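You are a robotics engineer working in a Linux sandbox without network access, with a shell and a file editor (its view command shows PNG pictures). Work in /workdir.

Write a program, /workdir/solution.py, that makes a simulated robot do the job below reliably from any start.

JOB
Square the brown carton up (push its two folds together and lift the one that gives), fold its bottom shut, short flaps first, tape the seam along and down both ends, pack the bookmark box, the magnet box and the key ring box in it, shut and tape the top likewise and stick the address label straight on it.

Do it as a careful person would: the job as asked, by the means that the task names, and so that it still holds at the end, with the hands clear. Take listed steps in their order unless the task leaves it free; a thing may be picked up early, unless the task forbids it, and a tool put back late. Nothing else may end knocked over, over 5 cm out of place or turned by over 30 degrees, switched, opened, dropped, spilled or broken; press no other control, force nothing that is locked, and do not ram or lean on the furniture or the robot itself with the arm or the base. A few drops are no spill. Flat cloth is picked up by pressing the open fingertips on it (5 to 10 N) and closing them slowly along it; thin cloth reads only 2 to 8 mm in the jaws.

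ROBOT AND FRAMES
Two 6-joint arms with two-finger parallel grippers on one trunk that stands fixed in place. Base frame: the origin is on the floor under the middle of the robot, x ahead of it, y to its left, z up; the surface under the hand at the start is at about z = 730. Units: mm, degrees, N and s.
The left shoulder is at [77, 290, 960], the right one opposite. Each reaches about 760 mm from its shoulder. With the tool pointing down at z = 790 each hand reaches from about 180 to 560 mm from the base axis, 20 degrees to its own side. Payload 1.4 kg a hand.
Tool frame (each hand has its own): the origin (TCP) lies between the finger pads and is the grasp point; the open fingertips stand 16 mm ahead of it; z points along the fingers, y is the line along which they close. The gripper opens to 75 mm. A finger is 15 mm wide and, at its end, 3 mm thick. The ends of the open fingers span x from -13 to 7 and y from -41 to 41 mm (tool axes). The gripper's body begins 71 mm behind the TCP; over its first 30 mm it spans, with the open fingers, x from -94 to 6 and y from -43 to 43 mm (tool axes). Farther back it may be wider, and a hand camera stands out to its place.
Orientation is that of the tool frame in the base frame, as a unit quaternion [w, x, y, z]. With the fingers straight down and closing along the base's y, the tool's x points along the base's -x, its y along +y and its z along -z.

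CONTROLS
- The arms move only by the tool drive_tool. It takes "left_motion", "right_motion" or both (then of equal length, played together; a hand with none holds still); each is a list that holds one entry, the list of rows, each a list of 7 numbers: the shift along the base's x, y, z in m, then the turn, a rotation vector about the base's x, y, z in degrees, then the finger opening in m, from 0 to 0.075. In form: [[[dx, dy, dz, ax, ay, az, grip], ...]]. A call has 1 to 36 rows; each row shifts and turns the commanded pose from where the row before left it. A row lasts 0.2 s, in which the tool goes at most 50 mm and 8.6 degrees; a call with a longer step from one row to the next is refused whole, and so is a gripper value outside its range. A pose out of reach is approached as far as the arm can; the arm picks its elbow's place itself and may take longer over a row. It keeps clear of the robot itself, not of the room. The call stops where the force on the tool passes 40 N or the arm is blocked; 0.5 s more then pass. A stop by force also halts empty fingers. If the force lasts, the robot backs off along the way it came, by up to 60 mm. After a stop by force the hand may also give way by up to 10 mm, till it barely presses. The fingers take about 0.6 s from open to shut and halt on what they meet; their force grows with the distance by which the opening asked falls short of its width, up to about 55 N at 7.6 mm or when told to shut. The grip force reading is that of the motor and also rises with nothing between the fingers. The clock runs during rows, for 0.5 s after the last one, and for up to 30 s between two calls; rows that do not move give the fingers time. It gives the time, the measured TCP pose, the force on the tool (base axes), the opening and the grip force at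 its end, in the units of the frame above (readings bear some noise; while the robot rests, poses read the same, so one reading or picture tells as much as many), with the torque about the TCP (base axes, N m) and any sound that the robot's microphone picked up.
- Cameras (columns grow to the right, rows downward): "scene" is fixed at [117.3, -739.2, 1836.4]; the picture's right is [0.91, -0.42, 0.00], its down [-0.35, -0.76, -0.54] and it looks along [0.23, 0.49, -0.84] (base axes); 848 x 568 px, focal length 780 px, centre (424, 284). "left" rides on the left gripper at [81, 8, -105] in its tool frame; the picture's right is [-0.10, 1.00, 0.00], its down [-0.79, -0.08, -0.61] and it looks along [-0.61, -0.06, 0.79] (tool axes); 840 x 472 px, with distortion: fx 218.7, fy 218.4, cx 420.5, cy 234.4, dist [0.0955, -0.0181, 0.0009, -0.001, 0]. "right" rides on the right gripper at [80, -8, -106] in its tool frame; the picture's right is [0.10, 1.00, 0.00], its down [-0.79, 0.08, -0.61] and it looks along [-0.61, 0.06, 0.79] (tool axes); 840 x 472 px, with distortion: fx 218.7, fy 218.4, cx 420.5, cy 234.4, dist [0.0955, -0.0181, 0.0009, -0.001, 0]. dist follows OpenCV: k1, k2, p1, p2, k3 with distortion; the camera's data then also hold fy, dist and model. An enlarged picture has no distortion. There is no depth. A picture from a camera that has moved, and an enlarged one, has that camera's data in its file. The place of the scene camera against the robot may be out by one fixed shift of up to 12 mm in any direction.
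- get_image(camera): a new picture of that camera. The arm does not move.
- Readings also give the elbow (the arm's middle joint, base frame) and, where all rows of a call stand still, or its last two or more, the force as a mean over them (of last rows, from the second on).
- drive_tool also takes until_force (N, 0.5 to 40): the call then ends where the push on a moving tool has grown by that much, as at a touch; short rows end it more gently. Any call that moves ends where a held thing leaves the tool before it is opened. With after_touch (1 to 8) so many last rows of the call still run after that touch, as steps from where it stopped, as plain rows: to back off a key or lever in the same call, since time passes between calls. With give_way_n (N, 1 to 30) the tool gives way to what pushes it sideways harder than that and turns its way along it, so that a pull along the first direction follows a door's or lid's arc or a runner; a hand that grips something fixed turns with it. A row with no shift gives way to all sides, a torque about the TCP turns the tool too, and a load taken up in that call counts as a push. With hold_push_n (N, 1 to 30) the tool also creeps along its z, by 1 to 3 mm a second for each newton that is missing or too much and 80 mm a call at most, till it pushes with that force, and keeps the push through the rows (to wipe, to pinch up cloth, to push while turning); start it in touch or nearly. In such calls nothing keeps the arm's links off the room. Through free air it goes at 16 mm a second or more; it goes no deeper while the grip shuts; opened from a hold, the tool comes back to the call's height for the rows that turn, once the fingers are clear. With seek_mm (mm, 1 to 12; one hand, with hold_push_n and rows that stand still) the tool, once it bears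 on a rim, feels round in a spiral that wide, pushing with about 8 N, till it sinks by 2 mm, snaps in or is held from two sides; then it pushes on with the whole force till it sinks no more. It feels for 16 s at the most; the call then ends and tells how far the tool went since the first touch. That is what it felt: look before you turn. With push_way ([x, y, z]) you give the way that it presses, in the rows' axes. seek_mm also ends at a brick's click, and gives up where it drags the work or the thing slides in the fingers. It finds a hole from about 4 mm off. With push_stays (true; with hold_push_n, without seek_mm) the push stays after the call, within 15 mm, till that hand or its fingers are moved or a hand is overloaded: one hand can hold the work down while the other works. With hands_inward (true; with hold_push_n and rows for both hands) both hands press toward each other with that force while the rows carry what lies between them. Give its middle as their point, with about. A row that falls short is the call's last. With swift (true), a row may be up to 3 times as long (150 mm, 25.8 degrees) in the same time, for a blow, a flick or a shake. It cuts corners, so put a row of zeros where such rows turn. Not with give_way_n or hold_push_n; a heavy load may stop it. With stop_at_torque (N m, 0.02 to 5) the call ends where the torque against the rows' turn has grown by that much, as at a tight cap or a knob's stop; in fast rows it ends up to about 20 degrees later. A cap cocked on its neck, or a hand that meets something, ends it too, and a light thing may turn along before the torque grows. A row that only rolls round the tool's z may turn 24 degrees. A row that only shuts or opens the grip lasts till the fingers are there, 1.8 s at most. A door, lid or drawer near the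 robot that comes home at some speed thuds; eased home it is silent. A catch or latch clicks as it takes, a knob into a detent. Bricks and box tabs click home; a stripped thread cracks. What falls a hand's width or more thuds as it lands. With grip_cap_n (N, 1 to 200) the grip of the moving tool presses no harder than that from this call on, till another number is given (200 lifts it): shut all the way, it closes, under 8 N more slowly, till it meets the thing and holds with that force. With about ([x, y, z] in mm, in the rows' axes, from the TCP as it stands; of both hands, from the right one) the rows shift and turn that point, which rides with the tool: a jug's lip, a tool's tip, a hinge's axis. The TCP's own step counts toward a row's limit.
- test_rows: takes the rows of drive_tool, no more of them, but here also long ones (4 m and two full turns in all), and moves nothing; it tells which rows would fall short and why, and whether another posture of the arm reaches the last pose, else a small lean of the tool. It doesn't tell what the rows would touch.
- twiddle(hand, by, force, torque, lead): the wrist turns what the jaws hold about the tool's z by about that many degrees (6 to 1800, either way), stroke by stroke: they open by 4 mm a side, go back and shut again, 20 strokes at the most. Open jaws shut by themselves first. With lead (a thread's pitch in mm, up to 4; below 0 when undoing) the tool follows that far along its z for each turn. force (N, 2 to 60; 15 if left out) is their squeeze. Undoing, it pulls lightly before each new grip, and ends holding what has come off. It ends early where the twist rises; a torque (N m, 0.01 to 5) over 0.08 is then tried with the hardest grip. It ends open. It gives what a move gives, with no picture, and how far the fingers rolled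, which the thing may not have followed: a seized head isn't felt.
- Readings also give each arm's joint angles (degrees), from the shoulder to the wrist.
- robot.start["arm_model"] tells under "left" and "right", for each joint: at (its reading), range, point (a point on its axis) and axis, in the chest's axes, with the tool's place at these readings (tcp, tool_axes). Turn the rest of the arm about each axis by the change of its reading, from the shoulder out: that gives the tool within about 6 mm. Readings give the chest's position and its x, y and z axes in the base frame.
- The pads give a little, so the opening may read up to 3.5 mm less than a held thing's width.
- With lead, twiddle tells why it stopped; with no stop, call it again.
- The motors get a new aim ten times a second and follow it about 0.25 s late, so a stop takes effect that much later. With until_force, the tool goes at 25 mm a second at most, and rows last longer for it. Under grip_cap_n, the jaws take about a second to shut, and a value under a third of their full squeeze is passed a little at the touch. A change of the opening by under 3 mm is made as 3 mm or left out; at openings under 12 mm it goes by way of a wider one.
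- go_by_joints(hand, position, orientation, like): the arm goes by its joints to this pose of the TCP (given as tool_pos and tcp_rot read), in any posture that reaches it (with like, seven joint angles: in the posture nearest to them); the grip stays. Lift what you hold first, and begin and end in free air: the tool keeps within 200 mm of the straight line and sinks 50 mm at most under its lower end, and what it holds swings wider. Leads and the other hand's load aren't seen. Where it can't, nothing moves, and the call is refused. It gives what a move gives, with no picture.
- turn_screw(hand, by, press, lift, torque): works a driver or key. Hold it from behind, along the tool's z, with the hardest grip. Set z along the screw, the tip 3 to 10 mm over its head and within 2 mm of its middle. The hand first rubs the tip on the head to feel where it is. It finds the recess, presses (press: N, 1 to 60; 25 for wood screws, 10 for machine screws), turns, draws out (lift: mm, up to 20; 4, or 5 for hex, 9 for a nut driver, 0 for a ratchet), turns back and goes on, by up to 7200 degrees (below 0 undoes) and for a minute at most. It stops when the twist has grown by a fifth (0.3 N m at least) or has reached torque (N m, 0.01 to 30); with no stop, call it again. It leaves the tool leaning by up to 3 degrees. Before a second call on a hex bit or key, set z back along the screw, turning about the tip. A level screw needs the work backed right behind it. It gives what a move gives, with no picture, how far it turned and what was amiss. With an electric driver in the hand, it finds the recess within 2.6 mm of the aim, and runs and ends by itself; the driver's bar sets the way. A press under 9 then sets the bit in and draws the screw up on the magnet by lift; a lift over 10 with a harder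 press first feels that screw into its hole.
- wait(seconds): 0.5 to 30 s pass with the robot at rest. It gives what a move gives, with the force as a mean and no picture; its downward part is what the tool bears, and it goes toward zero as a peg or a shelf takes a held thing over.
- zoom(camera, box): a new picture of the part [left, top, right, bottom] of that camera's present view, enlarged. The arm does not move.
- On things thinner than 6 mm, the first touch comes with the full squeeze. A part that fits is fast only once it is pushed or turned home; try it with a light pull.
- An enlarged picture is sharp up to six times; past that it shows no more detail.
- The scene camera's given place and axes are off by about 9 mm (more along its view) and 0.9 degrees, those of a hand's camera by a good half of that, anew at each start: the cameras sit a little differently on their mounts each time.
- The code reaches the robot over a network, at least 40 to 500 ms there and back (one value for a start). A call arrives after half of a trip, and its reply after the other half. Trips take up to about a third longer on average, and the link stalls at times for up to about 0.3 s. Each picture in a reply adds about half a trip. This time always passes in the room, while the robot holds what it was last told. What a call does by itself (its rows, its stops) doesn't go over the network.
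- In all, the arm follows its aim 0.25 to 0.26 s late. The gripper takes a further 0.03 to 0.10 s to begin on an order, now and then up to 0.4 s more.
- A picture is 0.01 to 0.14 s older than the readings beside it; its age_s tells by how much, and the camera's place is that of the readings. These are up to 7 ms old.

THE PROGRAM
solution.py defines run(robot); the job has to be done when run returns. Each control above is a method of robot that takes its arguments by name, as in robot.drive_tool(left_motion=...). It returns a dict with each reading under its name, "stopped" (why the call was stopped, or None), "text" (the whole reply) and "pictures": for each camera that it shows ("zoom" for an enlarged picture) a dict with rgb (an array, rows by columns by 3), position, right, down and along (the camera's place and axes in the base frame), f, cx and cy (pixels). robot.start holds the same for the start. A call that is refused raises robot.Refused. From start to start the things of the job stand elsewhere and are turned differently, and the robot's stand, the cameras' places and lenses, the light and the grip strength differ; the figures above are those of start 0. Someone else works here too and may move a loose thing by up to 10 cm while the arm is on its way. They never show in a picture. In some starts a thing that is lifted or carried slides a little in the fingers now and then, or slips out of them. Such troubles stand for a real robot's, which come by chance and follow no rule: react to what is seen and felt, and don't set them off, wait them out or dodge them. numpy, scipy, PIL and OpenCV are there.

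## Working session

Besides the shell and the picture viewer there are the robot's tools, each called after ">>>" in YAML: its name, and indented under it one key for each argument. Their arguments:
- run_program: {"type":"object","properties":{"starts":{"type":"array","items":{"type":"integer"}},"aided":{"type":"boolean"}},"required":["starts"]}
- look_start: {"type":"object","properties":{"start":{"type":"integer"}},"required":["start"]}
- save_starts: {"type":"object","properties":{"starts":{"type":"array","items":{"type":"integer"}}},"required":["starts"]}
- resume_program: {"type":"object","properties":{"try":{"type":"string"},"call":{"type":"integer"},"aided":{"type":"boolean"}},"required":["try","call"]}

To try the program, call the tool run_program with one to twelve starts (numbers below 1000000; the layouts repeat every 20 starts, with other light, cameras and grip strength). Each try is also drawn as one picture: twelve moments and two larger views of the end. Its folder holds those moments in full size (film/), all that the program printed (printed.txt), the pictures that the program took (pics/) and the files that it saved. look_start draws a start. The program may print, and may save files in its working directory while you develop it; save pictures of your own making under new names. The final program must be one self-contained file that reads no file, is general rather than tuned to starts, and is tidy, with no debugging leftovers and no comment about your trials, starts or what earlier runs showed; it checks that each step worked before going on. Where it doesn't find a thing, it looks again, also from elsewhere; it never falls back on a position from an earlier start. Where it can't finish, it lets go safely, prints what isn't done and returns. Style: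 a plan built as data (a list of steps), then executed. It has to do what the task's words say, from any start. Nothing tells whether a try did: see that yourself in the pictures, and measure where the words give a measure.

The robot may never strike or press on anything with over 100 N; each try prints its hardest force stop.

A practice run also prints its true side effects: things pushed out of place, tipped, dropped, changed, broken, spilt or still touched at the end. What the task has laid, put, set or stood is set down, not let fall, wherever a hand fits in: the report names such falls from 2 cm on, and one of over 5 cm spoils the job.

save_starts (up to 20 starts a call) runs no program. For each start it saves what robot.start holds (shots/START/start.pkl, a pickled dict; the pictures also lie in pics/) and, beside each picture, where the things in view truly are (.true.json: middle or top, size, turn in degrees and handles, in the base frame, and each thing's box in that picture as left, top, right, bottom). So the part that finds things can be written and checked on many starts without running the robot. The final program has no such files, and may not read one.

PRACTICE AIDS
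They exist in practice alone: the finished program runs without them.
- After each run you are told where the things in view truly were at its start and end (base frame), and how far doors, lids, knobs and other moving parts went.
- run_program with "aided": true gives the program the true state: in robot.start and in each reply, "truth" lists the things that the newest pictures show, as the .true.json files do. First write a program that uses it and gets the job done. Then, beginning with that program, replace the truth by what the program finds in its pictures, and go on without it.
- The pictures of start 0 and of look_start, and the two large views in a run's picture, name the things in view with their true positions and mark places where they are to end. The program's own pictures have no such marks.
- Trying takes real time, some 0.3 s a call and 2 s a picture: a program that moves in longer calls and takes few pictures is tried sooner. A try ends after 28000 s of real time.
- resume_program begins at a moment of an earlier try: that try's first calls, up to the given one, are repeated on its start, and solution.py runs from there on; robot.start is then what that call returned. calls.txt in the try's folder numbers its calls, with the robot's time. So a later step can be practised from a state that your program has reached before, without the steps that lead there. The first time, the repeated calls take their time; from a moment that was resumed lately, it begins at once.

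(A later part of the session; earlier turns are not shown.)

```bash
cd /workdir && cat fin/b_rig.py fin/z_plan.py; cat dev/dry3.py
```

```text
# ---------------------------------------------------------------- the arms

NO_PUSH = vec(0, 0, 0)
FINGER = np.array([[x, 1.5 + (16 - z) * 0.13, z, 1.5 + (16 - z) * 0.13] for z in (14, 7, -2, -13, -27, -44, -63)
                   for x in np.linspace(4, -11 - (16 - z) * 0.9, 3 + (16 - z) // 20)])
GRIPPER = np.array([[x, y, -86, 17] for x in (-80, -56, -32, -8) for y in (-29, 0, 29)]
                   + [[-2, y, -68, 12] for y in (-24, 0, 24)]
                   + [[-44, 0, -122, 34], [0, 0, -118, 14], [30, 0, -118, 14], [58, 0, -116, 14]], float)
TOOL_BALLS, ARM_BALLS = 2 * len(FINGER) + len(GRIPPER) + 1, 16
ARMS_APART = 20  # what the robot itself wants between its arms, beyond their bulk
SLIGHT = (7, 3)  # by so many mm and degrees a row may fall short
REACH_PER_DEGREE = vec(9, 9, 6, 4.5, 3.2, 2.2)
PLATE_FRONT, PLATE_Z = 161, (796, 860)  # the plate on which the arms stand
ROBOT_BODY = [spanning((-160, -420, PLATE_Z[0]), (PLATE_FRONT, 420, PLATE_Z[1])), spanning((-80, -45, 850), (10, 45, 1900)),
              spanning((-140, -150, 0), (95, 150, 800)), *(spanning((10, y - 50, 850), (112, y + 50, 980)) for y in (300, -300))]
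OWN_BODY = stacked(ROBOT_BODY)


@dataclass(frozen=True)
class Aim:
    """Where a hand is to be, and with what force it is to push there at a point of the tool."""
    tcp: np.ndarray
    rotation: np.ndarray
    grip: float
    push: np.ndarray = field(default_factory=NO_PUSH.copy)
    at: np.ndarray = field(default_factory=TIP.copy)

    @property
    def point(self):
        return self.tcp + self.rotation @ self.at

    def moved(self, shift):
        return replace(self, tcp=self.tcp + shift, push=NO_PUSH)

    def up(self, height):
        return self.moved(height * UP)

    def back(self, length):
        return self.moved(-length * self.rotation[:, 2])

    def gripping(self, grip):
        return replace(self, grip=grip)

    def pushing(self, force):
        return replace(self, push=np.asarray(force, float))

    def toward(self, other, share):
        def mix(a, b):
            return a + (b - a) * share
        rotation = spin(turn_of(other.rotation @ self.rotation.T) * share) @ self.rotation
        return Aim(mix(self.tcp, other.tcp), rotation, other.grip, mix(self.push, other.push), mix(self.at, other.at))


def tip_at(point, rotation, grip=0.0, at=TIP):
    return Aim(point - rotation @ at, rotation, grip, at=at)


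def balls(hand, links, grip, cargo=None):
    """The bulk of an arm, as rows of x, y, z and radius."""
    finger = FINGER + (0, grip / 2, 0, 0)
    tool = [finger, finger * (1, -1, 1, 1), GRIPPER, [[84, 8 * SIDE[hand], -110, 22]]]
    tool = np.vstack(tool if cargo is None else tool + [cargo.bulk])
    tool[:, :3] = tool[:, :3] @ links.rotation.T + links.tcp
    _, shoulder, elbow, forearm_end, wrist, _ = links.points
    along, motor = links.frames[2][:, 0], links.frames[3][:, 2]
    arm = [(*wrist, 35), (*(wrist + 60 * motor), 40), (*((wrist + forearm_end) / 2 + 20 * motor), 32), (*elbow, 58)]
    arm += [(*(forearm_end - d * along), 38 if d in (0, 240) else 34) for d in range(0, 241, 40)]
    arm += [(*(shoulder + (elbow - shoulder) * share), 42) for share in (0, 0.2, 0.4, 0.6, 0.8)]
    return np.vstack([tool, arm])


def apart(a, b):
    return (cdist(a[:, :3], b[:, :3]) - a[:, 3:] - b[:, 3]).min()


class Arm:
    """One arm: its model, what it was last told, and what it holds."""

    def __init__(self, hand, start):
        picture = start["pictures"][hand]
        self.hand, self.reading = hand, start
        tcp, rotation = self.sent = self.read_pose()
        facing = axes(np.array(picture["along"]), np.array(picture["right"]))
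        self.model = ArmModel(hand, rotation.T @ (picture["position"] - tcp), rotation.T @ facing)
        self.trim = np.zeros(6)
        self.cargo = None  # what it holds, in the tool frame
        self.aim = Aim(tcp, rotation, 75.0)
        self.aim = self.here()

    def read(self, name):
        return self.reading[f"{self.hand}_{name}"]

    def read_pose(self):
        w, x, y, z = self.read("tcp_rot")
        return vec(*self.read("tool_pos")), Rotation.from_quat([x, y, z, w]).as_matrix()

    def read_joints(self):
        return vec(*self.read("joint angles"))[[0, 1, 3, 4, 5, 6]]

    def loaded_joints(self):
        """The joints as read, less what the links bend under the load and the push."""
        q = self.read_joints()
        return q - self.model.flex * self.torques(q, self.aim)

    def joints(self):
        q = self.loaded_joints()
        return q + self.model.error(q)

    def pose(self, q=None):
        return self.model.links(self.joints() if q is None else q)[3:]

    def here(self):
        """The aim that asks for nothing but the present pose."""
        return Aim(*self.pose(), self.aim.grip, at=self.aim.at)

    def gap(self):
        return self.read("finger_gap")

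    def bulk(self, q=None, grip=None):
        links = self.model.links(self.joints() if q is None else q)
        return balls(self.hand, links, self.gap() if grip is None else grip, self.cargo)

    def room(self, q, grip, own, solids):
        """The distance of the arm's bulk from the solids, and from the robot's body as the robot itself reckons it."""
        least = (gaps(own[:-5, :3], solids) - own[:-5, 3]).min()
        if (gaps(own[:-5, :3], OWN_BODY) - own[:-5, 3]).min() > 50:
            return least
        read = balls(self.hand, chain(self.hand, q - self.model.error(q)), grip)[:-5]
        return min(least, (gaps(read[:, :3], OWN_BODY) - read[:, 3]).min() - 2)

    def solve(self, aim):
        """True joint angles for an aim, and how many degrees they stay off the limits."""
        q, margin = self.model.inverse(aim.tcp, aim.rotation)
        if q is None:
            return None, margin
        q_read = q - self.model.offsets
        return q, min((q_read - LIMITS[:, 0]).min(), (LIMITS[:, 1] - q_read).min(), q[2] - 18)

    def torques(self, q, aim):
        """What the joints have to bear for the load and the push."""
        links = self.model.links(q)
        torque = joint_torques(links, aim.point, aim.push)
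        if self.cargo is not None:
            torque += joint_torques(links, self.cargo.carried(aim).at(*self.cargo.balance), self.cargo.weight * UP)
        return torque

    def command(self, aim):
        """The pose to ask for, so that the hand truly gets to the aim."""
        q, margin = self.solve(aim)
        if margin < -4:
            raise Trouble(f"the {self.hand} hand can't reach {aim.tcp.round()}")
        give = self.torques(q, aim) * (np.degrees(1 / STIFFNESS) + self.model.flex)
        return forward(self.hand, q - self.model.error(q) + self.trim + give)

    def correct(self, share, blocked=NO_PUSH):
        """Trims the command by a share of what the hand is off, except along a blocked direction."""
        aim = self.aim.moved(blocked * np.dot(self.here().point - self.aim.point, blocked))
        wanted = self.solve(aim)[0]
        if wanted is not None:
            self.trim = self.trim + share * (wanted - self.joints())


class Rig:
    """Moves the arms in true coordinates, round the things that stand in the room."""

    def __init__(self, robot):
        self.robot = robot
        self.arms = {hand: Arm(hand, robot.start) for hand in HANDS}
        self.things = {}
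        self.heard = []
        self.random = np.random.default_rng(0)

    def __getitem__(self, hand):
        return self.arms[hand]

    def solids(self, *without, extra=()):
        standing = [b for name, thing in self.things.items() if name not in without for b in thing.blocks()]
        return stacked(ROBOT_BODY + standing + list(extra))

    def take_reading(self, reply):
        for arm in self.arms.values():
            arm.reading = {name: value for name, value in reply.items() if name.startswith(arm.hand + "_")}
        self.heard += re.findall(r"[a-z]+", " ".join(re.findall(r"heard: (.*)", reply["text"])))

    # -- straight moves

    def send(self, tracks, **options):
        """Plays equally long lists of aims. Gives the reason for a stop, if any."""
        poses = {hand: [self[hand].sent] + [self[hand].command(aim) for aim in track] for hand, track in tracks.items()}
        count = len(next(iter(tracks.values())))
        plan = []
        for i in range(count):
            ends = {hand: (Aim(*poses[hand][i], 0), Aim(*poses[hand][i + 1], tracks[hand][i].grip)) for hand in tracks}
            parts = max(rows_between(a, b, 49, 8.5) for a, b in ends.values())
            plan += [(i, {hand: a.toward(b, (k + 1) / parts) for hand, (a, b) in ends.items()}) for k in range(parts)]
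        for first in range(0, len(plan), 36):
            batch = plan[first:first + 36]
            lines = {hand: [Aim(*self[hand].sent, 0)] + [row[hand] for _, row in batch] for hand in tracks}
            motions = {f"{hand}_motion": [[row_of(a, b) for a, b in zip(line, line[1:])]]
                       for hand, line in lines.items()}
            reply = self.robot.drive_tool(**motions, **options)
            self.take_reading(reply)
            stop = reply["stopped"] or next((line for line in reply["text"].splitlines() if "out of reach" in line), None)
            shortfalls = np.array(re.findall(r"short by ([0-9.]+) mm and ([0-9.]+) degrees", reply["text"]), float)
            slight = not reply["stopped"] and len(shortfalls) and (shortfalls <= SLIGHT).all()
            for hand, line in lines.items():
                self.book(self[hand], line, tracks[hand][batch[-1][0]], stop if not slight or f"{hand} hand" in stop else None)
                self[hand].aim = tracks[hand][batch[-1][0]] if slight else self[hand].aim
            if stop and not slight:
                for hand in set(HANDS) - set(tracks):
                    self[hand].sent = self[hand].read_pose()
                return stop
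        return None

    def brace(self, hand):
        """A stop slackens the idle hand too: this takes its push or its load up again."""
        if any(self[hand].aim.push) or self[hand].cargo is not None:
            self.send({hand: [self[hand].aim]})

    @staticmethod
    def book(arm, line, aim, stop):
        """Notes where a call has left the commanded pose."""
        if not stop:
            arm.sent, arm.aim = (line[-1].tcp, line[-1].rotation), aim
            return
        arm.sent = arm.read_pose()
        if "on the row's line" in stop:
            spots = [a.toward(b, share) for a, b in zip(line, line[1:]) for share in np.linspace(0, 1, 11)]
            nearest = min(spots, key=lambda spot: norm(spot.tcp - arm.sent[0]))
            arm.sent = nearest.tcp, nearest.rotation
        arm.aim = aim
        arm.aim = arm.here()

    def move(self, *steps, speed=25, turn=7, touch=None, loose=False, **options):
        """Goes straight through the steps, each a dict of aims by hand; speed and turn are per row.

        With touch (N) it ends at a touch and tells whether there was one. With loose, it goes on
        when something that lay between the fingers leaves them.
        """
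        latest = {hand: self[hand].aim for step in steps for hand in step}
        tracks = {hand: [] for hand in latest}
        for step in steps:
            goal = {**latest, **step}
            count = max(rows_between(latest[hand], goal[hand], speed, turn) for hand in goal)
            for hand in goal:
                tracks[hand] += [latest[hand].toward(goal[hand], (i + 1) / count) for i in range(count)]
            latest = goal
        if touch:
            options["until_force"] = touch
        stop, idle = self.send(tracks, **options), set(HANDS) - set(tracks)
        while stop and loose and "left the tool" in stop:
            for hand in idle:
                self.brace(hand)
            done = int(np.argmin(sum(cdist([self[hand].aim.tcp], [aim.tcp for aim in track])[0]
                                     for hand, track in tracks.items())))
            done = min(done + 1, len(next(iter(tracks.values()))) - 1)
            tracks = {hand: track[done:] for hand, track in tracks.items()}
            stop = self.send(tracks, **options)
        if stop and not (touch and "as much as was asked" in stop):
            raise Trouble(stop.split(";")[0])
        for hand in idle if stop else ():
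            self.brace(hand)
        return bool(stop)

    def grip(self, hands, opening, force=200):
        """Opens or shuts the fingers where they are."""
        step = {hand: self[hand].aim.gripping(opening) for hand in hands}
        self.move(step, loose=True, grip_cap_n=force)

    def settle(self, *hands):
        """Makes up for friction in the joints, until the hands are at their aims."""
        for _ in range(2):
            off = [hand for hand in hands if rows_between(self[hand].here(), self[hand].aim, 1.2, 0.7) > 1]
            if not off:
                return
            for hand in off:
                self[hand].correct(0.85)
            self.move({hand: self[hand].aim for hand in off})

    def feel_down(self, hand, depth, force=4):
        """Lowers the hand to a touch and gives the aim there."""
        if not self.move({hand: self[hand].aim.up(-depth)}, speed=4, touch=force):
            raise Trouble(f"the {hand} hand found nothing under it")
        return self[hand].aim

    # -- moves through free air

    def clearance(self, hand, q, grip, solids, other):
        own = self[hand].bulk(q, grip)
        return min(self[hand].room(q, grip, own, solids), apart(own, other) - ARMS_APART)

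    def ease(self, moments, without=(), floor=-math.inf):
        """The least margin over some moments, in mm to anything; a degree to a joint's limit counts as 3.

        A moment is a dict of aims by hand. Under "at" it may have a thing that the fingertips work on:
        to that and to the table, the fingers may come the nearer the nearer their tips are. Under
        "cargo" it may have what the hands hold, by hand.
        """
        least, solved = math.inf, []
        for moment in moments:
            joints = {}
            for hand in moment.keys() & HANDS:
                joints[hand], margin = self[hand].solve(moment[hand])
                least = min(least, 3 * margin if margin > 0 else margin - 200)
                if least <= floor or joints[hand] is None:
                    return least
            solved.append((moment, joints))
        solids, table = self.solids("table", *without), self.things["table"].blocks()
        for moment, joints in solved:
            worked, bulks = stacked(table + (moment["at"].blocks() if "at" in moment else [])), []
            for hand, q in joints.items():
                aim = moment[hand]
                own = balls(hand, self[hand].model.links(q), aim.grip, moment.get("cargo", {}).get(hand))
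                depth = np.linalg.norm(((own[:, :3] - aim.tcp) @ aim.rotation - TIP)[:, ::2], axis=1)
                depth[TOOL_BALLS:len(own) - ARM_BALLS] = 0
                close = (gaps(own[:, :3], worked).min(0) - own[:, 3]) * np.maximum(1, 90 / np.maximum(depth, 1))
                least = min(least, close[depth > 26].min(), self[hand].room(q, aim.grip, own, solids))
                bulks.append(own)
            if len(bulks) > 1:
                least = min(least, apart(*bulks))
            if least <= floor:
                break
        return least

    def route(self, hand, goal, solids, other, distance, room=28.0):
        """Joint angles of a way that keeps clear of everything and ends at that distance from the other arm, or None."""
        arm = self[hand]
        low, high = LIMITS.T + arm.model.offsets + [[1], [-1]]
        first, (last, margin) = np.clip(arm.joints(), low, high), arm.solve(goal)
        grip = max(goal.grip, arm.gap())
        if margin < -1 or apart(arm.bulk(last, grip), other) < distance:
            return None
        ends = [(q, self.clearance(hand, q, grip, solids, other) - 3) for q in (first, last)]

        def free(a, b):
            count = math.ceil(span(a, b) / 18)
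            for i in self.random.permutation(count):
                q = a + (b - a) * (i + 1) / count
                needed = min(room, *(least + 0.08 * span(q, end) for end, least in ends))
                if self.clearance(hand, q, grip, solids, other) < needed:
                    return False
            return True

        def sample(spread):
            q = first + (last - first) * self.random.random() + spread * (self.random.normal(size=6) * 20 - (0, 12, 0, 0, 0, 0))
            return np.clip(q, np.maximum(low, (-95, -60, 25, -88, 2, -118)), np.minimum(high, (100, 90, 165, 88, 178, 118)))

        return connect(first, last, free, sample)

    def travel(self, goals, without=(), speed=42):
        """Takes the hands to their goals through free air, one after the other."""
        solids = self.solids(*without)
        for order in itertools.permutations(goals):
            bulks, routes = {hand: self[hand].bulk() for hand in HANDS}, {}
            for hand in order:
                routes[hand] = self.route(hand, goals[hand], solids, bulks[OTHER[hand]], 0 if hand == order[-1] else 45)
                if routes[hand] is None:
                    break
                bulks[hand] = self[hand].bulk(routes[hand][-1], goals[hand].grip)
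            else:
                for hand, route in routes.items():
                    self.follow(hand, route, goals[hand], speed)
                return
        raise Blocked(f"no free way for the {' and '.join(goals)} hand")

    def follow(self, hand, route, goal, speed):
        arm, track = self[hand], []
        for a, b in zip(route, route[1:]):
            spots = [Aim(*arm.pose(a + (b - a) * share), goal.grip) for share in np.linspace(0, 1, 9)]
            count = math.ceil(sum(max(norm(u.tcp - v.tcp) / speed, norm(turn_of(u.rotation @ v.rotation.T)) * 5.4 / speed)
                                  for u, v in zip(spots, spots[1:])) + 1e-6)
            track += [Aim(*arm.pose(a + (b - a) * (i + 1) / count), goal.grip) for i in range(count)]
            track.append(track[-1])
        track[-1] = goal
        arm.trim = np.zeros(6)
        stop = self.send({hand: track})
        if stop:
            raise (Blocked if "the other arm" in stop else Trouble)(stop.split(";")[0])
        if arm.cargo is None and rows_between(Aim(*arm.sent, 0), Aim(*arm.read_pose(), 0), 3, 1.5) > 1:
            arm.sent = arm.read_pose()
            self.move({hand: goal})


def rows_between(a, b, speed, turn):
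    angle = norm(turn_of(b.rotation @ a.rotation.T))
    return max(1, math.ceil(max(norm(b.tcp - a.tcp) / speed, angle / turn) - 1e-6))


def row_of(a, b):
    return [*((b.tcp - a.tcp) / 1000).tolist(), *turn_of(b.rotation @ a.rotation.T).tolist(), float(b.grip) / 1000]


def span(a, b):
    """Roughly how far an arm sweeps between two sets of joint angles (mm)."""
    return norm((a - b) * REACH_PER_DEGREE)


def connect(first, last, free, sample, tries=500):
    """Grows a tree of free moves from each end until they meet, then cuts the corners."""
    if free(first, last):
        return [first, last]
    trees = [[first]], [[last]]

    def nearest(tree, q):
        return min(tree, key=lambda branch: span(branch[-1], q))

    for attempt in range(tries):
        side, q = attempt % 2, sample(min(2.0, 0.4 + attempt / 100))
        branch = nearest(trees[side], q)
        q = branch[-1] + (q - branch[-1]) * min(1, (120 if attempt % 4 > 1 else 400) / max(span(q, branch[-1]), 1))
        if not free(branch[-1], q):
            continue
        trees[side].append(branch + [q])
        rest = nearest(trees[1 - side], q)
        if free(q, rest[-1]):
            way = branch + [q] + rest[::-1]
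            way, short, i = way[::-1] if side else way, [first], 0
            while i < len(way) - 1:
                i = next(j for j in range(len(way) - 1, i, -1) if j == i + 1 or free(way[i], way[j]))
                short.append(way[i])
            return short
    return None


# ---------------------------------------------------------------- the plan

Step = namedtuple("Step", "words action arguments", defaults=((),))
PLAN = [
    Step("find the things", survey),
    Step("set the boxes aside", clear_boxes),
    Step("lay the tape gun ready", ready_gun),
    Step("square the carton up", square_up),
    Step("stand it bottom up", stand_up),
    Step("set it square", set_square),
    Step("fold the bottom's short flaps", fold_shorts),
    Step("fold the bottom's long flaps", fold_longs),
    Step("tape the bottom", tape),
    Step("check the bottom's tape", check_tape),
    Step("set the carton sideways", set_sideways),
    Step("tip it over", tip_over),
    Step("stand it on its bottom", stand_on_bottom),
    *(Step(f"pack the {name}", pack, (name,)) for name in BOXES),
    Step("bring the carton before the robot", bring_before),
    Step("fold the top's short flaps", fold_shorts),
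    Step("fold the top's long flaps", fold_longs),
    Step("tape the top", tape),
    Step("check the top's tape", check_tape),
    Step("stick the label on", stick_label),
    Step("put the tape gun back", return_gun),
]
TRIES = 4


def back_off(job, hand):
    """Lets go of the carton and takes the hand away from it."""
    arm = job.rig[hand]
    here = arm.here().gripping(max(arm.gap(), min(arm.gap() + 25, 75.0) * (arm.read("finger_force") > 4)))
    ways = [[here, here.back(back), here.back(back).up(up)] for back in (50, 25, 0) for up in (50, 20, 0)]
    way = best(ways, lambda aims, floor: min(arm.solve(aim)[1] for aim in aims[1:]), 0)[0]
    try:
        job.rig.move(*({hand: aim} for aim in way), speed=12, loose=True)
    except Trouble as trouble:
        print(f"Backing off: {trouble}.")


def free_hands(job):
    """After a trouble: notes what has slipped out, sets down what has not, and looks for what fell."""
    rig = job.rig
    rig.take_reading(rig.robot.wait(seconds=1))
    for hand, load in list(job.loads.items()):
        if rig[hand].gap() < load.gap - 6:
            below = rig[hand].cargo.carried(rig[hand].here())
            job.leave(hand, load.origin.placed(below.centre, below.yaw))
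            job.lost.add((load.name, hand))
    for hand in HANDS:
        if hand not in job.loads and not (hand == LEFT and job.holding) and norm(rig[hand].aim.tcp - PARK[hand].tcp) > 20:
            back_off(job, hand)
    for hand in list(job.loads):
        put_back(job, hand)
    for name, hand in sorted(job.lost):
        job.find(name, hand)
        job.lost.remove((name, hand))


def take_stock(job):
    """After a trouble: frees the hands and looks at the carton anew."""
    free_hands(job)
    if job.gun_home is not None and not job.holding:
        job.find(CARTON, RIGHT, afresh=True)


def attempt(job, step):
    """Tries a step a few times, and tells whether it was done."""
    tries, troubled = TRIES, False
    while tries > 0:
        try:
            if troubled:
                take_stock(job)
            troubled = False
            step.action(job, *step.arguments)
            return True
        except Moved as news:
            print(f"About to {step.words}: {news}.")
            tries, troubled = tries - 0.25, any(map(job.busy, HANDS))
        except (Trouble, job.rig.robot.Refused) as trouble:
            print(f"Trying to {step.words}: {trouble}.")
            tries, troubled = tries - 1, True
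    return False


def give_up(job):
    job.holding, job.lost = False, set()
    try:
        free_hands(job)
        job.park(*HANDS)
    except (Trouble, job.rig.robot.Refused) as trouble:
        print(f"Letting go: {trouble}.")


def run(robot):
    job = Job(robot)
    for number, step in enumerate(PLAN):
        if not attempt(job, step):
            give_up(job)
            print("Not done: " + "; ".join(step.words for step in PLAN[number:]) + ".")
            return
    print("The carton is packed, taped shut and labelled.")
"""dry3.py FIRST LAST LAYOUTS... : plans steps on a mock from the surveyed state"""
import sys; sys.path.insert(0,'/workdir/dev')
from off import *
import time,traceback,io
mod.DRY=True; mod.print=print=builtins.print
class Mock:
    class Refused(Exception): pass
    def __init__(s,job): s.job=job; s.rows=0; s.calls=0; s.n=0; s.pics=0; s.truth={}
    def drive_tool(s,**k):
        rig=s.job.rig; r={**rig[LEFT].reading,**rig[RIGHT].reading,'stopped':None,'text':''}; s.calls+=1
        for h in HANDS:
            if h+'_motion' not in k: continue
            rows=k[h+'_motion'][0]; p,R=rig[h].sent; s.rows+=len(rows); assert 0<len(rows)<=36
            if k.get('until_force') in (4,5,6): rows=rows[:max(1,len(rows)//2)]; r['stopped']="as much as was asked; on the row's line"
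            for w in rows:
                assert norm(w[:3])<.0501 and norm(w[3:6])<8.61 and 0<=w[6]<=.075,w
                p=p+np.array(w[:3])*1000; R=spin(w[3:6])@R; r[h+'_finger_gap']=w[6]*1000
            if r[h+'_finger_gap']==0:
                f=sys._getframe(); r[h+'_finger_gap']=rig[h].gap() if rig[h].cargo is not None else 3
                while f:
                    if f.f_code.co_name=='pick_box': r[h+'_finger_gap']=BOXES[f.f_locals['name']][0][1]-2
                    if f.f_code.co_name=='pick_gun': r[h+'_finger_gap']=22
                    f=f.f_back
            q,m=inverse(h,p,R); x,y,z,w=Rotation.from_matrix(R).as_quat()
            r.update({h+'_tool_pos':p,h+'_tcp_rot':[w,x,y,z],h+'_joint angles':np.insert(q,2,0)})
        return r
    def wait(s,**k): return {**s.job.rig[LEFT].reading,**s.job.rig[RIGHT].reading,'stopped':None,'text':''}
class NoView:
    def __init__(s,rig,hand): rig.robot.pics+=1
mod.View=NoView; mod.locate=lambda t,*a,**k: Fit(t,1,1000); mod.refine=mod.locate; Job.accept=mod._accept; Job.sight_load=mod._sight; Rig.settle=lambda *a:None
def _roll(job,stops):
    for stop in stops: job.rig.move({RIGHT: roller_aim(job.rig[RIGHT].cargo, job.carton, stop)}, speed=8, turn=4)
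mod.bare=lambda *a:0; mod.roll=_roll; mod.climb=lambda job:_roll(job,[Stop(-125,15,2,RIGHT_END,3.5)])
_choose=mod.choose; CH=[]
def choose(options,score,what,enough=25,least=2):
    t=time.process_time(); o,m=best(options,score,enough)
    if not what.startswith('look') or m<least: CH.append(f'{"".join(w[0] for w in what.split())}:{m:.0f}'+(f'@{o.centre[0]:.0f},{o.centre[1]:.0f},{o.yaw:.0f}' if isinstance(o,Thing) else f'={o}' if isinstance(o,(int,float)) else '')+(f'({time.process_time()-t:.0f}s)' if time.process_time()-t>4 else ''))
    if m<least: raise Trouble('no room to '+what)
    return o
mod.choose=choose
def surveyed(n):
    f=sorted(g for g in glob.glob('/workdir/runs/*/state01_*.pkl') if int(g.split('start')[1].split('/')[0])%20==n and int(g.split('/')[3][:3])>=72)
    if f: return undump(open(f[-1],'rb').read())
    job=obj('072_start6','state01'); T=true_things(n); th=job.things
    if os.path.exists(f'/tmp/off/things{n}.pkl'):
        L=undump(open(f'/tmp/off/things{n}.pkl','rb').read())
        for t in L:
            name={Feeder:FEEDER,Carton:CARTON,Gun:GUN,Table:'table',Leaflet:'leaflet'}.get(type(t)) or next(k for k in BOXES if BOXES[k][0]==tuple(t.size))
            th[name]=t
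        return job
if __name__=='__main__':
  first,last=int(sys.argv[1]),int(sys.argv[2])
  for n in map(int,sys.argv[3:] or range(20)):
    job=surveyed(n) if first==1 else undump(open(f'/tmp/off/dry{n}_{first}.pkl','rb').read()) if os.path.exists(f'/tmp/off/dry{n}_{first}.pkl') else None
    if job is None: continue
    m=job.rig.robot=Mock(upgrade(job)); CH.clear(); t=time.process_time(); res='ok'
    for k in range(first,last+1):
        if os.path.exists(f'/tmp/off/dry{n}_{k+1}.pkl'): os.remove(f'/tmp/off/dry{n}_{k+1}.pkl')
    for k in range(first,last+1):
        try: PLAN[k].action(job,*PLAN[k].arguments)
        except Exception as e:
            res=f'FAIL {k} {e!r:.90} '+' '.join(f'{f.name}:{f.lineno}' for f in traceback.extract_tb(e.__traceback__)[1:][-4:]); job.rig.robot=None; dump(job,f'/tmp/off/fail{n}.pkl'); break
        job.rig.robot=None; dump(job,f'/tmp/off/dry{n}_{k+1}.pkl'); job.rig.robot=m
    print(n,res,f'{m.calls}c {m.pics}p {time.process_time()-t:.0f}s',*(CH if os.environ.get('V') or res!='ok' else []),flush=True)
```

```bash
cd /workdir/dev && grep -E "see|PRINT|^==" ../runs/091_start1/log.txt | cut -c1-170 | head -40; cat off.py | head -70; cat sf.py
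```

```text
== 0 find the things
  see label p25 m0.73/1524 [525,87,805] y-18 err[10,0,0] 0.1 
  see bookmark p25 m0.92/1176 [330,202,742] y-0 err[9,-1,0] -0.3 
  see magnet p25 m0.91/1476 [357,118,746] y7 err[8,-1,0] -0.1 
  see key p25 m0.98/792 [230,59,744] y-17 err[8,-1,0] 0.4 
  see tape p25 m0.72/4014 [363,-613,759] y12 err[5,-2,0] -0.5 
  see carton p25 m0.88/6336 [280,-255,738] y-38 err[8,-2,2]~2 sh3 fl[0,0,0,0] 
== 0 done call 70 cpu 30
== 1 set the boxes aside
  see magnet p26 m0.81/516 [347,116,746] y7 err[-2,-3,0] 0.2 
  see magnet p27 m0.98/492 [476,221,746] y-1 err[-1,-2,0] 0.1 
  see key p28 m0.74/324 [221,58,744] y-16 err[-1,-2,0] 1.0 
  see key p29 m0.89/324 [231,313,774] y1 err[-3,-2,0] 0.6 
== 1 done call 107 cpu 2
== 2 lay the tape gun ready
  see tape p30 m0.58/1062 [341,-601,759] y11 err[-17,10,0] -1.3 REJECTED
  see tape p30 m0.63/1053 [337,-601,759] y11 err[-21,10,0] -0.9 REJECTED
  see tape p31 m0.50/2070 [342,-601,759] y11 err[-16,10,0] -1.2 REJECTED
  see tape p31 m0.51/2115 [348,-595,759] y14 err[-10,16,0] 1.6 REJECTED
  see tape p32 m0.41/3375 [361,-607,759] y11 err[3,4,0] -1.1 REJECTED
  see tape p32 m0.44/2979 [341,-598,759] y6 err[-17,13,0] -5.8 REJECTED
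  see tape p33 m0.42/4536 [359,-605,759] y11 err[1,6,0] -0.8 REJECTED
  see tape p33 m0.44/4176 [342,-599,759] y6 err[-16,12,0] -5.9 REJECTED
PRINT Trying to lay the tape gun ready: the tape gun can't be found.
  see tape p34 m0.57/1053 [343,-601,759] y10 err[-15,10,0] -1.9 REJECTED
  see tape p34 m0.62/1053 [340,-600,759] y11 err[-18,11,0] -0.9 REJECTED
  see tape p35 m0.50/2070 [342,-600,759] y11 err[-16,11,0] -1.0 REJECTED
  see tape p35 m0.53/2025 [346,-591,759] y10 err[-12,20,0] -2.0 REJECTED
  see tape p36 m0.40/3339 [344,-603,759] y15 err[-14,8,0] 3.1 REJECTED
  see tape p36 m0.45/2988 [341,-597,759] y7 err[-17,14,0] -5.4 REJECTED
  see tape p37 m0.42/4500 [344,-603,759] y14 err[-14,8,0] 2.2 REJECTED
  see tape p37 m0.45/4302 [343,-601,759] y10 err[-15,10,0] -2.1 REJECTED
PRINT Trying to lay the tape gun ready: the tape gun can't be found.
  see tape p38 m0.52/1044 [341,-605,759] y8 err[-17,6,0] -4.3 REJECTED
  see tape p38 m0.59/1062 [340,-600,759] y11 err[-18,11,0] -0.8 REJECTED
  see tape p39 m0.51/2097 [341,-600,759] y11 err[-17,11,0] -0.6 REJECTED
  see tape p39 m0.51/2169 [349,-595,759] y13 err[-9,16,0] 1.3 REJECTED
  see tape p40 m0.37/3393 [361,-611,759] y9 err[3,0,0] -3.1 REJECTED
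  see tape p40 m0.42/3366 [349,-596,759] y16 err[-9,15,0] 4.5 REJECTED
  see tape p41 m0.42/4518 [344,-604,759] y14 err[-14,7,0] 1.5 REJECTED
"""offline access to the final modules and to recorded runs"""
import sys,os,glob,types,json,pickle
os.makedirs('/tmp/off',exist_ok=True); os.chdir('/tmp/off')
_src=''.join(open(f).read() for f in sorted(glob.glob('/workdir/fin/[a-z]_*.py')))+open('/workdir/dev/hook.py').read()
mod=types.ModuleType('solution'); sys.modules['solution']=mod; exec(compile(_src,'/tmp/off/solution.py','exec'),mod.__dict__); open('/tmp/off/solution.py','w').write(_src)
globals().update({k:v for k,v in mod.__dict__.items() if not k.startswith('__')})
mod.Fixed=namedtuple('Fixed','solids'); mod.SPY[:]=[None]; mod._log=sys.stdout
def rundir(r): return sorted(glob.glob(f'/workdir/runs/{r}' if '_' in r else f'/workdir/runs/{r}*'))[0] if r else sorted(glob.glob('/workdir/runs/*'),key=os.path.getmtime)[-1]
def obj(r,name): return undump(open(glob.glob(f'{rundir(r)}/{name}*')[0],'rb').read())
def metas(r):
    f=open(rundir(r)+'/views.pkl','rb'); o=[]
    while True:
        try: o.append(pickle.load(f))
        except EOFError: return o
def views_of(r,rig=None,pick=None):
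    fs=[f for f in sorted(glob.glob(rundir(r)+'/pics/*.png'),key=lambda f:int(os.path.basename(f).split('_')[0])) if not os.path.basename(f).startswith('000')]
    M=metas(r); o=[]; fs=fs[len(fs)-M[-1]['number']:] if len(fs)>M[-1]['number'] and False else fs
    for k,m in enumerate(M):
        if pick is not None and k not in pick and k-len(M) not in pick: continue
        v=View.__new__(View); v.__dict__.update(m); v.file=fs[m['number']-1]; assert v.hand in v.file,(v.file,v.hand); v.rgb=cv2.imread(v.file)[...,::-1].copy()
        if rig: v.place(rig)
        o.append(v)
    return o
def save(im,n='a'): cv2.imwrite(f'/workdir/w/{n}.png',np.ascontiguousarray(im[...,::-1]))
def tile(ims,cols):
    ims=list(ims)+[np.zeros_like(ims[0])]*(-len(ims)%cols); return np.vstack([np.hstack(ims[i:i+cols]) for i in range(0,len(ims),cols)])
def true_things(s):
    T={}
    for f in glob.glob(f'/workdir/shots/{s%20}/pics/*.true.json'):
        for t in json.load(open(f))['things']: T[t['name']]=t
    return T

def shots(run,pics):
    """the views with these picture numbers, placed"""
    job=undump(open(sorted(glob.glob(rundir(run)+'/state*'))[0],'rb').read())
    return views_of(run,job.rig,[k for k,m in enumerate(metas(run)) if m['number'] in pics])
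def drawn(v,things,col=(255,0,0),im=None):
    im=v.rgb.copy() if im is None else im
    for t in things:
        for a,b in t.edges():
            P=np.linspace(t.at(*a),t.at(*b),8); px=v.pixels(P)
            if (((P-v.centre)@v.rotation)[:,2]>5).all(): cv2.polylines(im,[np.round(px*8).astype('i4')],False,col,1,cv2.LINE_AA,3)
    return im
"""sf.py RUN:PIC[:N] ... : a fit's edge samples over its last N views; green = borne out"""
from off import *
ims=[]
for a in sys.argv[1:]:
    r,p,*n=a.split(':'); p=int(p); d=obj(r,f'fit{p:03d}'); t=d['fit'].thing
    others=ROBOT_BODY+[b for k,o in d['things'].items() if k not in (d['name'],'table','unknown') for b in o.blocks()]
    for v in shots(r,range(p-int((n or [1])[0])+1,p+1)):
        P,T=edge_points(t,edge_samples(t,6)); px,nm,sc=in_picture(v,P,T); use=v.shows(P,px)&(sc>.15)&~hidden(v.centre,P,t.screens()+others)
        im=v.rgb.copy()
        if use.any():
            for q,s in zip(px[use],edge_offsets(v,px[use],nm[use],2)[1]): cv2.circle(im,tuple(np.round(q).astype(int).tolist()),1,(0,255,0) if s>.33 else (255,0,0),-1)
        cv2.putText(im,f'{a} {v.hand} {d["fit"].match:.2f}',(3,14),0,.5,(255,255,255)); ims.append(im)
save(tile(ims,2))
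```

```bash
cd /workdir && cat fin/d_things.py
```

```text
# ---------------------------------------------------------------- the things

def loop(*corners):
    return list(zip(corners, corners[1:] + corners[:1]))


def rectangle(x, y, half_x, half_y, z):
    return loop(*(vec(x + i * half_x, y + j * half_y, z) for i, j in ((1, 1), (1, -1), (-1, -1), (-1, 1))))


def circle(x, y, radius, z, parts=16):
    return loop(*(vec(x, y, z) + radius * rz(360 * k / parts)[:, 0] for k in range(parts)))


def cuboid(x, y, half_x, half_y, low, high):
    foot, top = rectangle(x, y, half_x, half_y, low), rectangle(x, y, half_x, half_y, high)
    return top + foot + [(a[0], b[0]) for a, b in zip(foot, top)]


@dataclass(frozen=True)
class Thing:
    """Something with a pose, edges to be seen and blocks to be kept clear of."""
    centre: np.ndarray
    rotation: np.ndarray
    spacing, weight, balance = 12, 0.0, (0, 0, 0)

    @property
    def yaw(self):
        return wrap(heading(self.rotation[:, 1]) - 90)

    def at(self, x, y, z):
        return self.centre + self.rotation @ (x, y, z)

    def placed(self, spot, yaw):
        return replace(self, centre=at_height(spot, self.centre[2]), rotation=rz(yaw - self.yaw) @ self.rotation)

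    def seen_from(self, aim):
        """The thing in the frame of a tool."""
        return replace(self, centre=(self.centre - aim.tcp) @ aim.rotation, rotation=aim.rotation.T @ self.rotation)

    def carried(self, aim):
        """A thing given in the frame of a tool, in the base frame."""
        return replace(self, centre=aim.tcp + aim.rotation @ self.centre, rotation=aim.rotation @ self.rotation)

    def aim_for(self, target, grip=0.0):
        """For a thing given in the frame of a tool: the aim that brings it to the target's pose."""
        rotation = target.rotation @ self.rotation.T
        return Aim(target.centre - rotation @ self.centre, rotation, grip)

    @cached_property
    def outline(self):
        """Points along all of its edges."""
        points = [np.linspace(a, b, 2 + int(norm(b - a) / 30)) for a, b in self.edges()]
        return np.vstack(points) @ self.rotation.T + self.centre

    @cached_property
    def bulk(self):
        return np.column_stack([self.outline, np.full(len(self.outline), 3)])

    def varied(self, name, amount):
            return replace(self, centre=self.centre + amount * np.eye(3)["xyz".index(name)])
        if name == "yaw":
            return replace(self, rotation=rz(amount) @ self.rotation)
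        return replace(self, rotation=self.rotation @ {"roll": rx, "pitch": ry, "turn": rz}[name](amount))

    def parts(self):
        return []

    def blocks(self):
        return [Block(self.at(*part.centre), self.rotation @ part.rotation, part.half) for part in self.parts()]

    def screens(self):
        """The blocks that hide what lies behind them."""
        return self.blocks()

    def edges(self):
        return []

    def sharp(self):
        """Which of the edges can be seen as such."""
        return np.ones(len(self.edges()), bool)


@dataclass(frozen=True)
class Unknown(Thing):
    """The space in which anything may stand before the robot has looked."""

    def parts(self):
        return [spanning((100, -900, 600), (1000, 330, 815)), spanning((-400, 330, 600), (1000, 1200, 880)),
                block(vec(490, -220, TABLE_Z) + ry(30) @ (60, 0, 150), ry(30), (60, 330, 160))]


@dataclass(frozen=True)
class Table(Thing):
    """Its origin is the near left corner of its top, beside which a higher desk ends. What is farther off gets a wide berth."""
    spacing = 30
    width = 1010

    def parts(self):
        return [spanning((0, -self.width, -40), (900, 0, 0)), spanning((-500, 10, -100), (200, 700, 30)),
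                spanning((-500, 230, -100), (900, 900, 130)),
                spanning((-300, -self.width - 600, -100), (900, -self.width - 90, 130))]

    def screens(self):
        return []

    def edges(self):
        return [(vec(0, 0, 0), vec(520, 0, 0)), (vec(0, 0, 0), vec(0, -self.width, 0))]

    def desk(self):
        return self.blocks()[1]

    def level(self, point):
        """The height of the top under a point."""
        x, y, _ = (point - self.centre) @ self.rotation
        return TABLE_Z + 30 * (x < 200 and y > 10)

    def overhang(self, points):
        """How far the outermost of the points lies beyond the near edge or a side edge."""
        local = (np.asarray(points) - self.centre) @ self.rotation
        return max(-local[:, 0].min(), local[:, 1].max(), -self.width - local[:, 1].min())


@dataclass(frozen=True)
class Plate(Thing):
    """The front of the plate on which the arms stand."""
    spacing = 20

    def edges(self):
        return [(vec(PLATE_FRONT, -380, z), vec(PLATE_FRONT, 380, z)) for z in PLATE_Z]


@dataclass(frozen=True)
class Leaflet(Thing):
    """Its origin is the middle of its lower edge."""
    spacing = 25

    def parts(self):
        return [block(ry(30) @ (5, 0, 153), ry(30), (5, 212, 155)), block(ry(30) @ (50, 0, 60), ry(30), (50, 212, 62)),
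                spanning((0, -210, -20), (195, 210, 1)), spanning((60, -210, 0), (195, 210, 90))]

    def edges(self):
        return [(ry(30) @ (0, *a), ry(30) @ (0, *b)) for a, b in loop((210, 3), (210, 303), (-210, 303), (-210, 3))]


@dataclass(frozen=True)
class Label(Thing):
    def edges(self):
        return rectangle(0, 0, *LABEL_HALF, 0)


@dataclass(frozen=True)
class Feeder(Label):
    """The label feeder. Its origin is the middle of the label, which sticks out toward -x."""

    def parts(self):
        return [spanning((-30, -60, -75), (84, 60, -3)), spanning((-57, -38, -3), (-30, 38, 0))]


@dataclass(frozen=True)
class Box(Thing):
    size: tuple = ()
    weight = 0.7

    @property
    def floor(self):
        return self.centre[2] - self.size[2] / 2

    def laid(self, table, spot, yaw):
        return Box(at_height(spot, table.level(spot) + self.size[2] / 2), rz(yaw), self.size)

    def parts(self):
        return [block((0, 0, 0), np.eye(3), vec(*self.size) / 2)]

    def edges(self):
        length, width, height = vec(*self.size) / 2
        return cuboid(0, 0, length, width, -height, height)


@dataclass(frozen=True)
class Gun(Thing):
    """The tape gun as it lies on its side, with x toward its nose."""
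    spacing, weight, balance = 9, 4.6, (20, -10, 0)

    @cached_property
    def bulk(self):
        return np.column_stack([GUN_BALLS[:, :3] @ self.rotation.T + self.centre, GUN_BALLS[:, 3]])

    def parts(self):
        roll = [block(GUN_HUB, rz(turn), (52, 22, 29)) for turn in (0, 45, 90, 135)]
        return roll + [block((-88.5, -17, 0), np.eye(3), (64.5, 11, 19)), block((118, -36, 0), rz(-35), (44, 16, 29))]

    def screens(self):
        return self.blocks()[4:5]

    def edges(self):
        return (circle(*GUN_HUB[:2], 37, 25) + circle(*GUN_HUB[:2], 53, 24)
                + cuboid(-88.5, -17, 64, 10, -17, 17) + circle(*GUN_ROLLER[:2], 11.5, 25, 6))


LABEL_HALF = (57, 38)
GUN_HUB, GUN_ROLLER = vec(41, 9.5, 0), vec(142, -51, 0)
GUN_BALLS = np.array([[*(GUN_HUB + 27 * rz(turn)[:, 0] + z * UP), 28] for turn in range(0, 360, 60) for z in (-6, 6)]
                     + [[x, y, z, 15] for x, y in ((142, -51), (125, -32), (105, -20)) for z in (-15, 15)]
                     + [[x, -17, 0, 18] for x in range(-135, -10, 25)])

FLAP = 80
FLAT_SHEAR = 3.0
SIDES = ("far", "left", "near", "right")


@dataclass(frozen=True)
class Carton(Thing):
    """The carton. Its z points to the end that is worked on, its y to the left along the seam.

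    shear is the angle between its walls (90 when square). flaps holds how far the four flaps at
    that end are folded in, under the same for all those at the other end, and taped whether
    the seam at that end is.
    """
    shear: float = 90.0
    flaps: tuple = (0.0, 0.0, 0.0, 0.0)
    under: float = 0.0
    taped: bool = False
    spacing = 16

    @property
    def upright(self):
        return bool(self.rotation[2, 2] > 0.5)

    def flap(self, side):
        return self.flaps[SIDES.index(side)]

    def folded(self, **angles):
        return replace(self, flaps=tuple(angles.get(side, angle) for side, angle in zip(SIDES, self.flaps)))

    def sprung(self):
        """The same carton with nothing holding its flaps down."""
        far, near = (angle * (0.57 if angle > 60 else 1) for angle in (self.flap("far"), self.flap("near")))
        shorts = {side: min(self.flap(side), 68 if far < 25 else 89) for side in HANDS}
        return replace(self.folded(far=far, near=near, **shorts), taped=False)

    def varied(self, name, amount):
        if name in SIDES:
            fixed = self.taped or (name == "near" and not self.upright)
            return self if fixed else self.folded(**{name: self.flap(name) + amount})
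        if name == "shear":
            return replace(self, shear=self.shear + amount) if self.upright else self.sheared(self.shear + amount)
        return super().varied(name, amount).resting() if name == "pitch" else super().varied(name, amount)

    def resting(self):
        """The same carton, set down on the table."""
        lowest = (np.reshape(self.edges(), (-1, 3)) @ self.rotation[2]).min()
        return replace(self, centre=at_height(self.centre, TABLE_Z - lowest + 1.7 * (self.under > 45 or not self.upright)))

    def left_fold(self):
        """Of the lying carton: the middle of the fold on its left that lies on the table."""
        return at_height(self.at(0, 110 + 80 * cos_sin(self.shear)[0], 0), TABLE_Z)

    def sheared(self, shear):
        """The lying carton at another shear, with its lower wall where it is."""
        other = replace(self, shear=shear).resting()
        return replace(other, centre=other.centre + self.left_fold() - other.left_fold())

    def turned_about(self):
        """The same carton, seen with its left and right exchanged."""
        return replace(self, rotation=self.rotation @ rz(180), flaps=self.flaps[2:] + self.flaps[:2])

    def wall(self, side):
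        """A wall's middle, its outward normal, the way along it, its half length and half height."""
        c, s = cos_sin(self.shear)
        sign = 1 if side in ("far", "left") else -1
        if side in ("far", "near"):
            return sign * vec(80 * s + 1.7, -80 * c, 0), sign * vec(1, 0, 0), sign * vec(0, 1, 0), 110 + 1.7 * s, 51
        along = vec(-80 * s - 1.7, 80 * c, 0)
        return sign * vec(0, 110 + 1.7 * s, 0), sign * vec(c, s, 0), sign * unit(along), norm(along), 47

    def flap_frame(self, side, angle=None, end=1):
        """The middle of a flap's hinge, and axes: out of the flap, along the hinge, up the flap."""
        middle, out, along, _, height = self.wall(side)
        c, s = cos_sin((self.flap(side) if end > 0 else self.under) if angle is None else angle)
        up = c * end * UP - s * out
        return middle + end * height * UP, np.column_stack([np.cross(along, up), along, up])

    def on_flap(self, side, angle, reach, along=0.0, lift=0.0):
        """A point of a flap folded by that angle: from its hinge, to its left, and off its outer face."""
        hinge, frame = self.flap_frame(side, angle)
        return self.at(*(hinge + frame @ (lift, along, reach)))

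    def parts(self):
        parts = []
        for side in SIDES:
            middle, _, along, half, height = self.wall(side)
            parts.append(block(middle, np.column_stack([np.cross(along, UP), along, UP]), (1.7, half, height)))
            for end in (1, -1):
                hinge, frame = self.flap_frame(side, end=end)
                parts.append(block(hinge + frame[:, 2] * FLAP / 2, frame, (1.7, half - 3.5, FLAP / 2)))
        return parts

    def edges(self):
        edges = []
        for side in SIDES:
            middle, _, along, half, _ = self.wall(side)
            edges.append((middle + half * along - 47 * UP, middle + half * along + 47 * UP))
            for end in (1, -1):
                hinge, frame = self.flap_frame(side, end=end)
                edges += loop(*(hinge + frame @ (0, k * (half - 3.5), reach)
                                for k, reach in ((1, 0), (-1, 0), (-1, FLAP), (1, FLAP))))
        return edges

    def sharp(self):
        sharp = []
        for side, angle in zip(SIDES, self.flaps):
            sharp.append(self.shear > 25 or side in ("left", "right"))
            for bend, taped in ((angle, self.taped), (self.under, self.under > 45)):
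                sharp += [bend > 25, True, not taped and (bend < 88 or side in ("far", "near")), True]
        return np.array(sharp)
```

```bash
cd /workdir/dev && python3 sf.py 091_start1:33:4 && python3 - <<'E'
from off import *
print=builtins.print
for r in ['091_start1','091_start3','091_start4','091_start5','091_start15','091_start17','091_start18','091_start19']:
    j=obj(r,'state01'); n=int(r.split('start')[1]); T=true_things(n)
    print(r,*[mod.truth_error(k,j.things[k],{a.replace('brown carton ',''):b for a,b in T.items()}) for k in (FEEDER,*BOXES,GUN)], 'tab',j.things['table'].centre.round())
    print('    ',*[j.rig[h].model.offsets.round(1) for h in HANDS])
E
```

```text
091_start1 err[-3, -2, 0] -0.3 err[-1, -1, 0] 0.0 err[-2, -1, 0] -1.0 err[-3, 1, 0] -1.2 ? tab [130. 256. 730.]
     [ 0.5 -0.4  0.7 -3.2  1.7  0.6] [ 0.4 -0.5 -0.2 -0.9  1.2 -2.2]
091_start3 err[-1, -2, 0] 0.3 err[-1, -3, 0] 0.0 err[-1, -2, 0] 0.0 err[-1, -2, 0] -0.3 ? tab [151. 259. 730.]
     [-0.3 -0.2  0.2 -1.9 -2.  -0.3] [-0.2 -0.5 -0.1 -2.2 -0.9  0.1]
091_start4 err[-1, 2, 0] 0.5 err[-2, 1, 0] -0.4 err[-2, 1, 0] 0.7 err[-2, 0, 0] -0.5 ? tab [148. 211. 730.]
     [-0.5 -0.4  0.7  2.4 -1.   1.8] [-0.1 -0.   0.  -1.5 -1.1  1. ]
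091_start5 err[-1, 3, 0] 0.5 err[-1, 2, 0] 0.2 err[0, 1, 0] 0.2 err[-2, 2, 0] 0.2 ? tab [148. 212. 730.]
     [-0.1 -0.1  0.7  0.6  1.  -0.6] [-0.1 -0.2 -0.1 -0.  -1.4 -1.2]
091_start15 err[-3, -3, 0] -0.5 err[-2, -2, 0] -0.6 err[-3, -3, 0] -0.0 err[-2, -2, 0] -0.4 ? tab [298. 207. 730.]
     [ 0.2 -0.5 -0.2 -3.4 -0.5  0.6] [-0.3 -0.2 -0.   2.5 -0.2  0.6]
091_start17 err[3, 2, 0] -0.5 err[2, 1, 0] 0.2 err[3, 0, 0] 1.0 err[2, 1, 0] 0.3 ? tab [254. 261. 730.]
     [ 0.   0.1  0.7  4.8 -0.  -0.1] [ 0.5  0.1 -0.1 -1.   0.2 -2.8]
091_start18 err[-2, 1, 0] -0.1 err[-1, 1, 0] -0.7 err[-2, 1, 0] 0.1 err[-2, 1, 0] -0.3 err[-4, 0, 0] 0.2 tab [149. 211. 730.]
     [ 0.4 -0.3  0.6 -2.   0.7 -2.6] [ 0.   0.1 -0.1  3.1  0.   1.9]
091_start19 err[-2, 0, 0] -0.1 err[-2, 1, 0] 0.2 err[-2, 0, 0] 0.4 err[-1, 0, 0] -0.1 ? tab [299. 310. 730.]
     [ 0.4 -0.4  0.1 -3.2  1.4  1.8] [ 0.1  0.1 -0.2 -0.3 -0.1  1.8]
```

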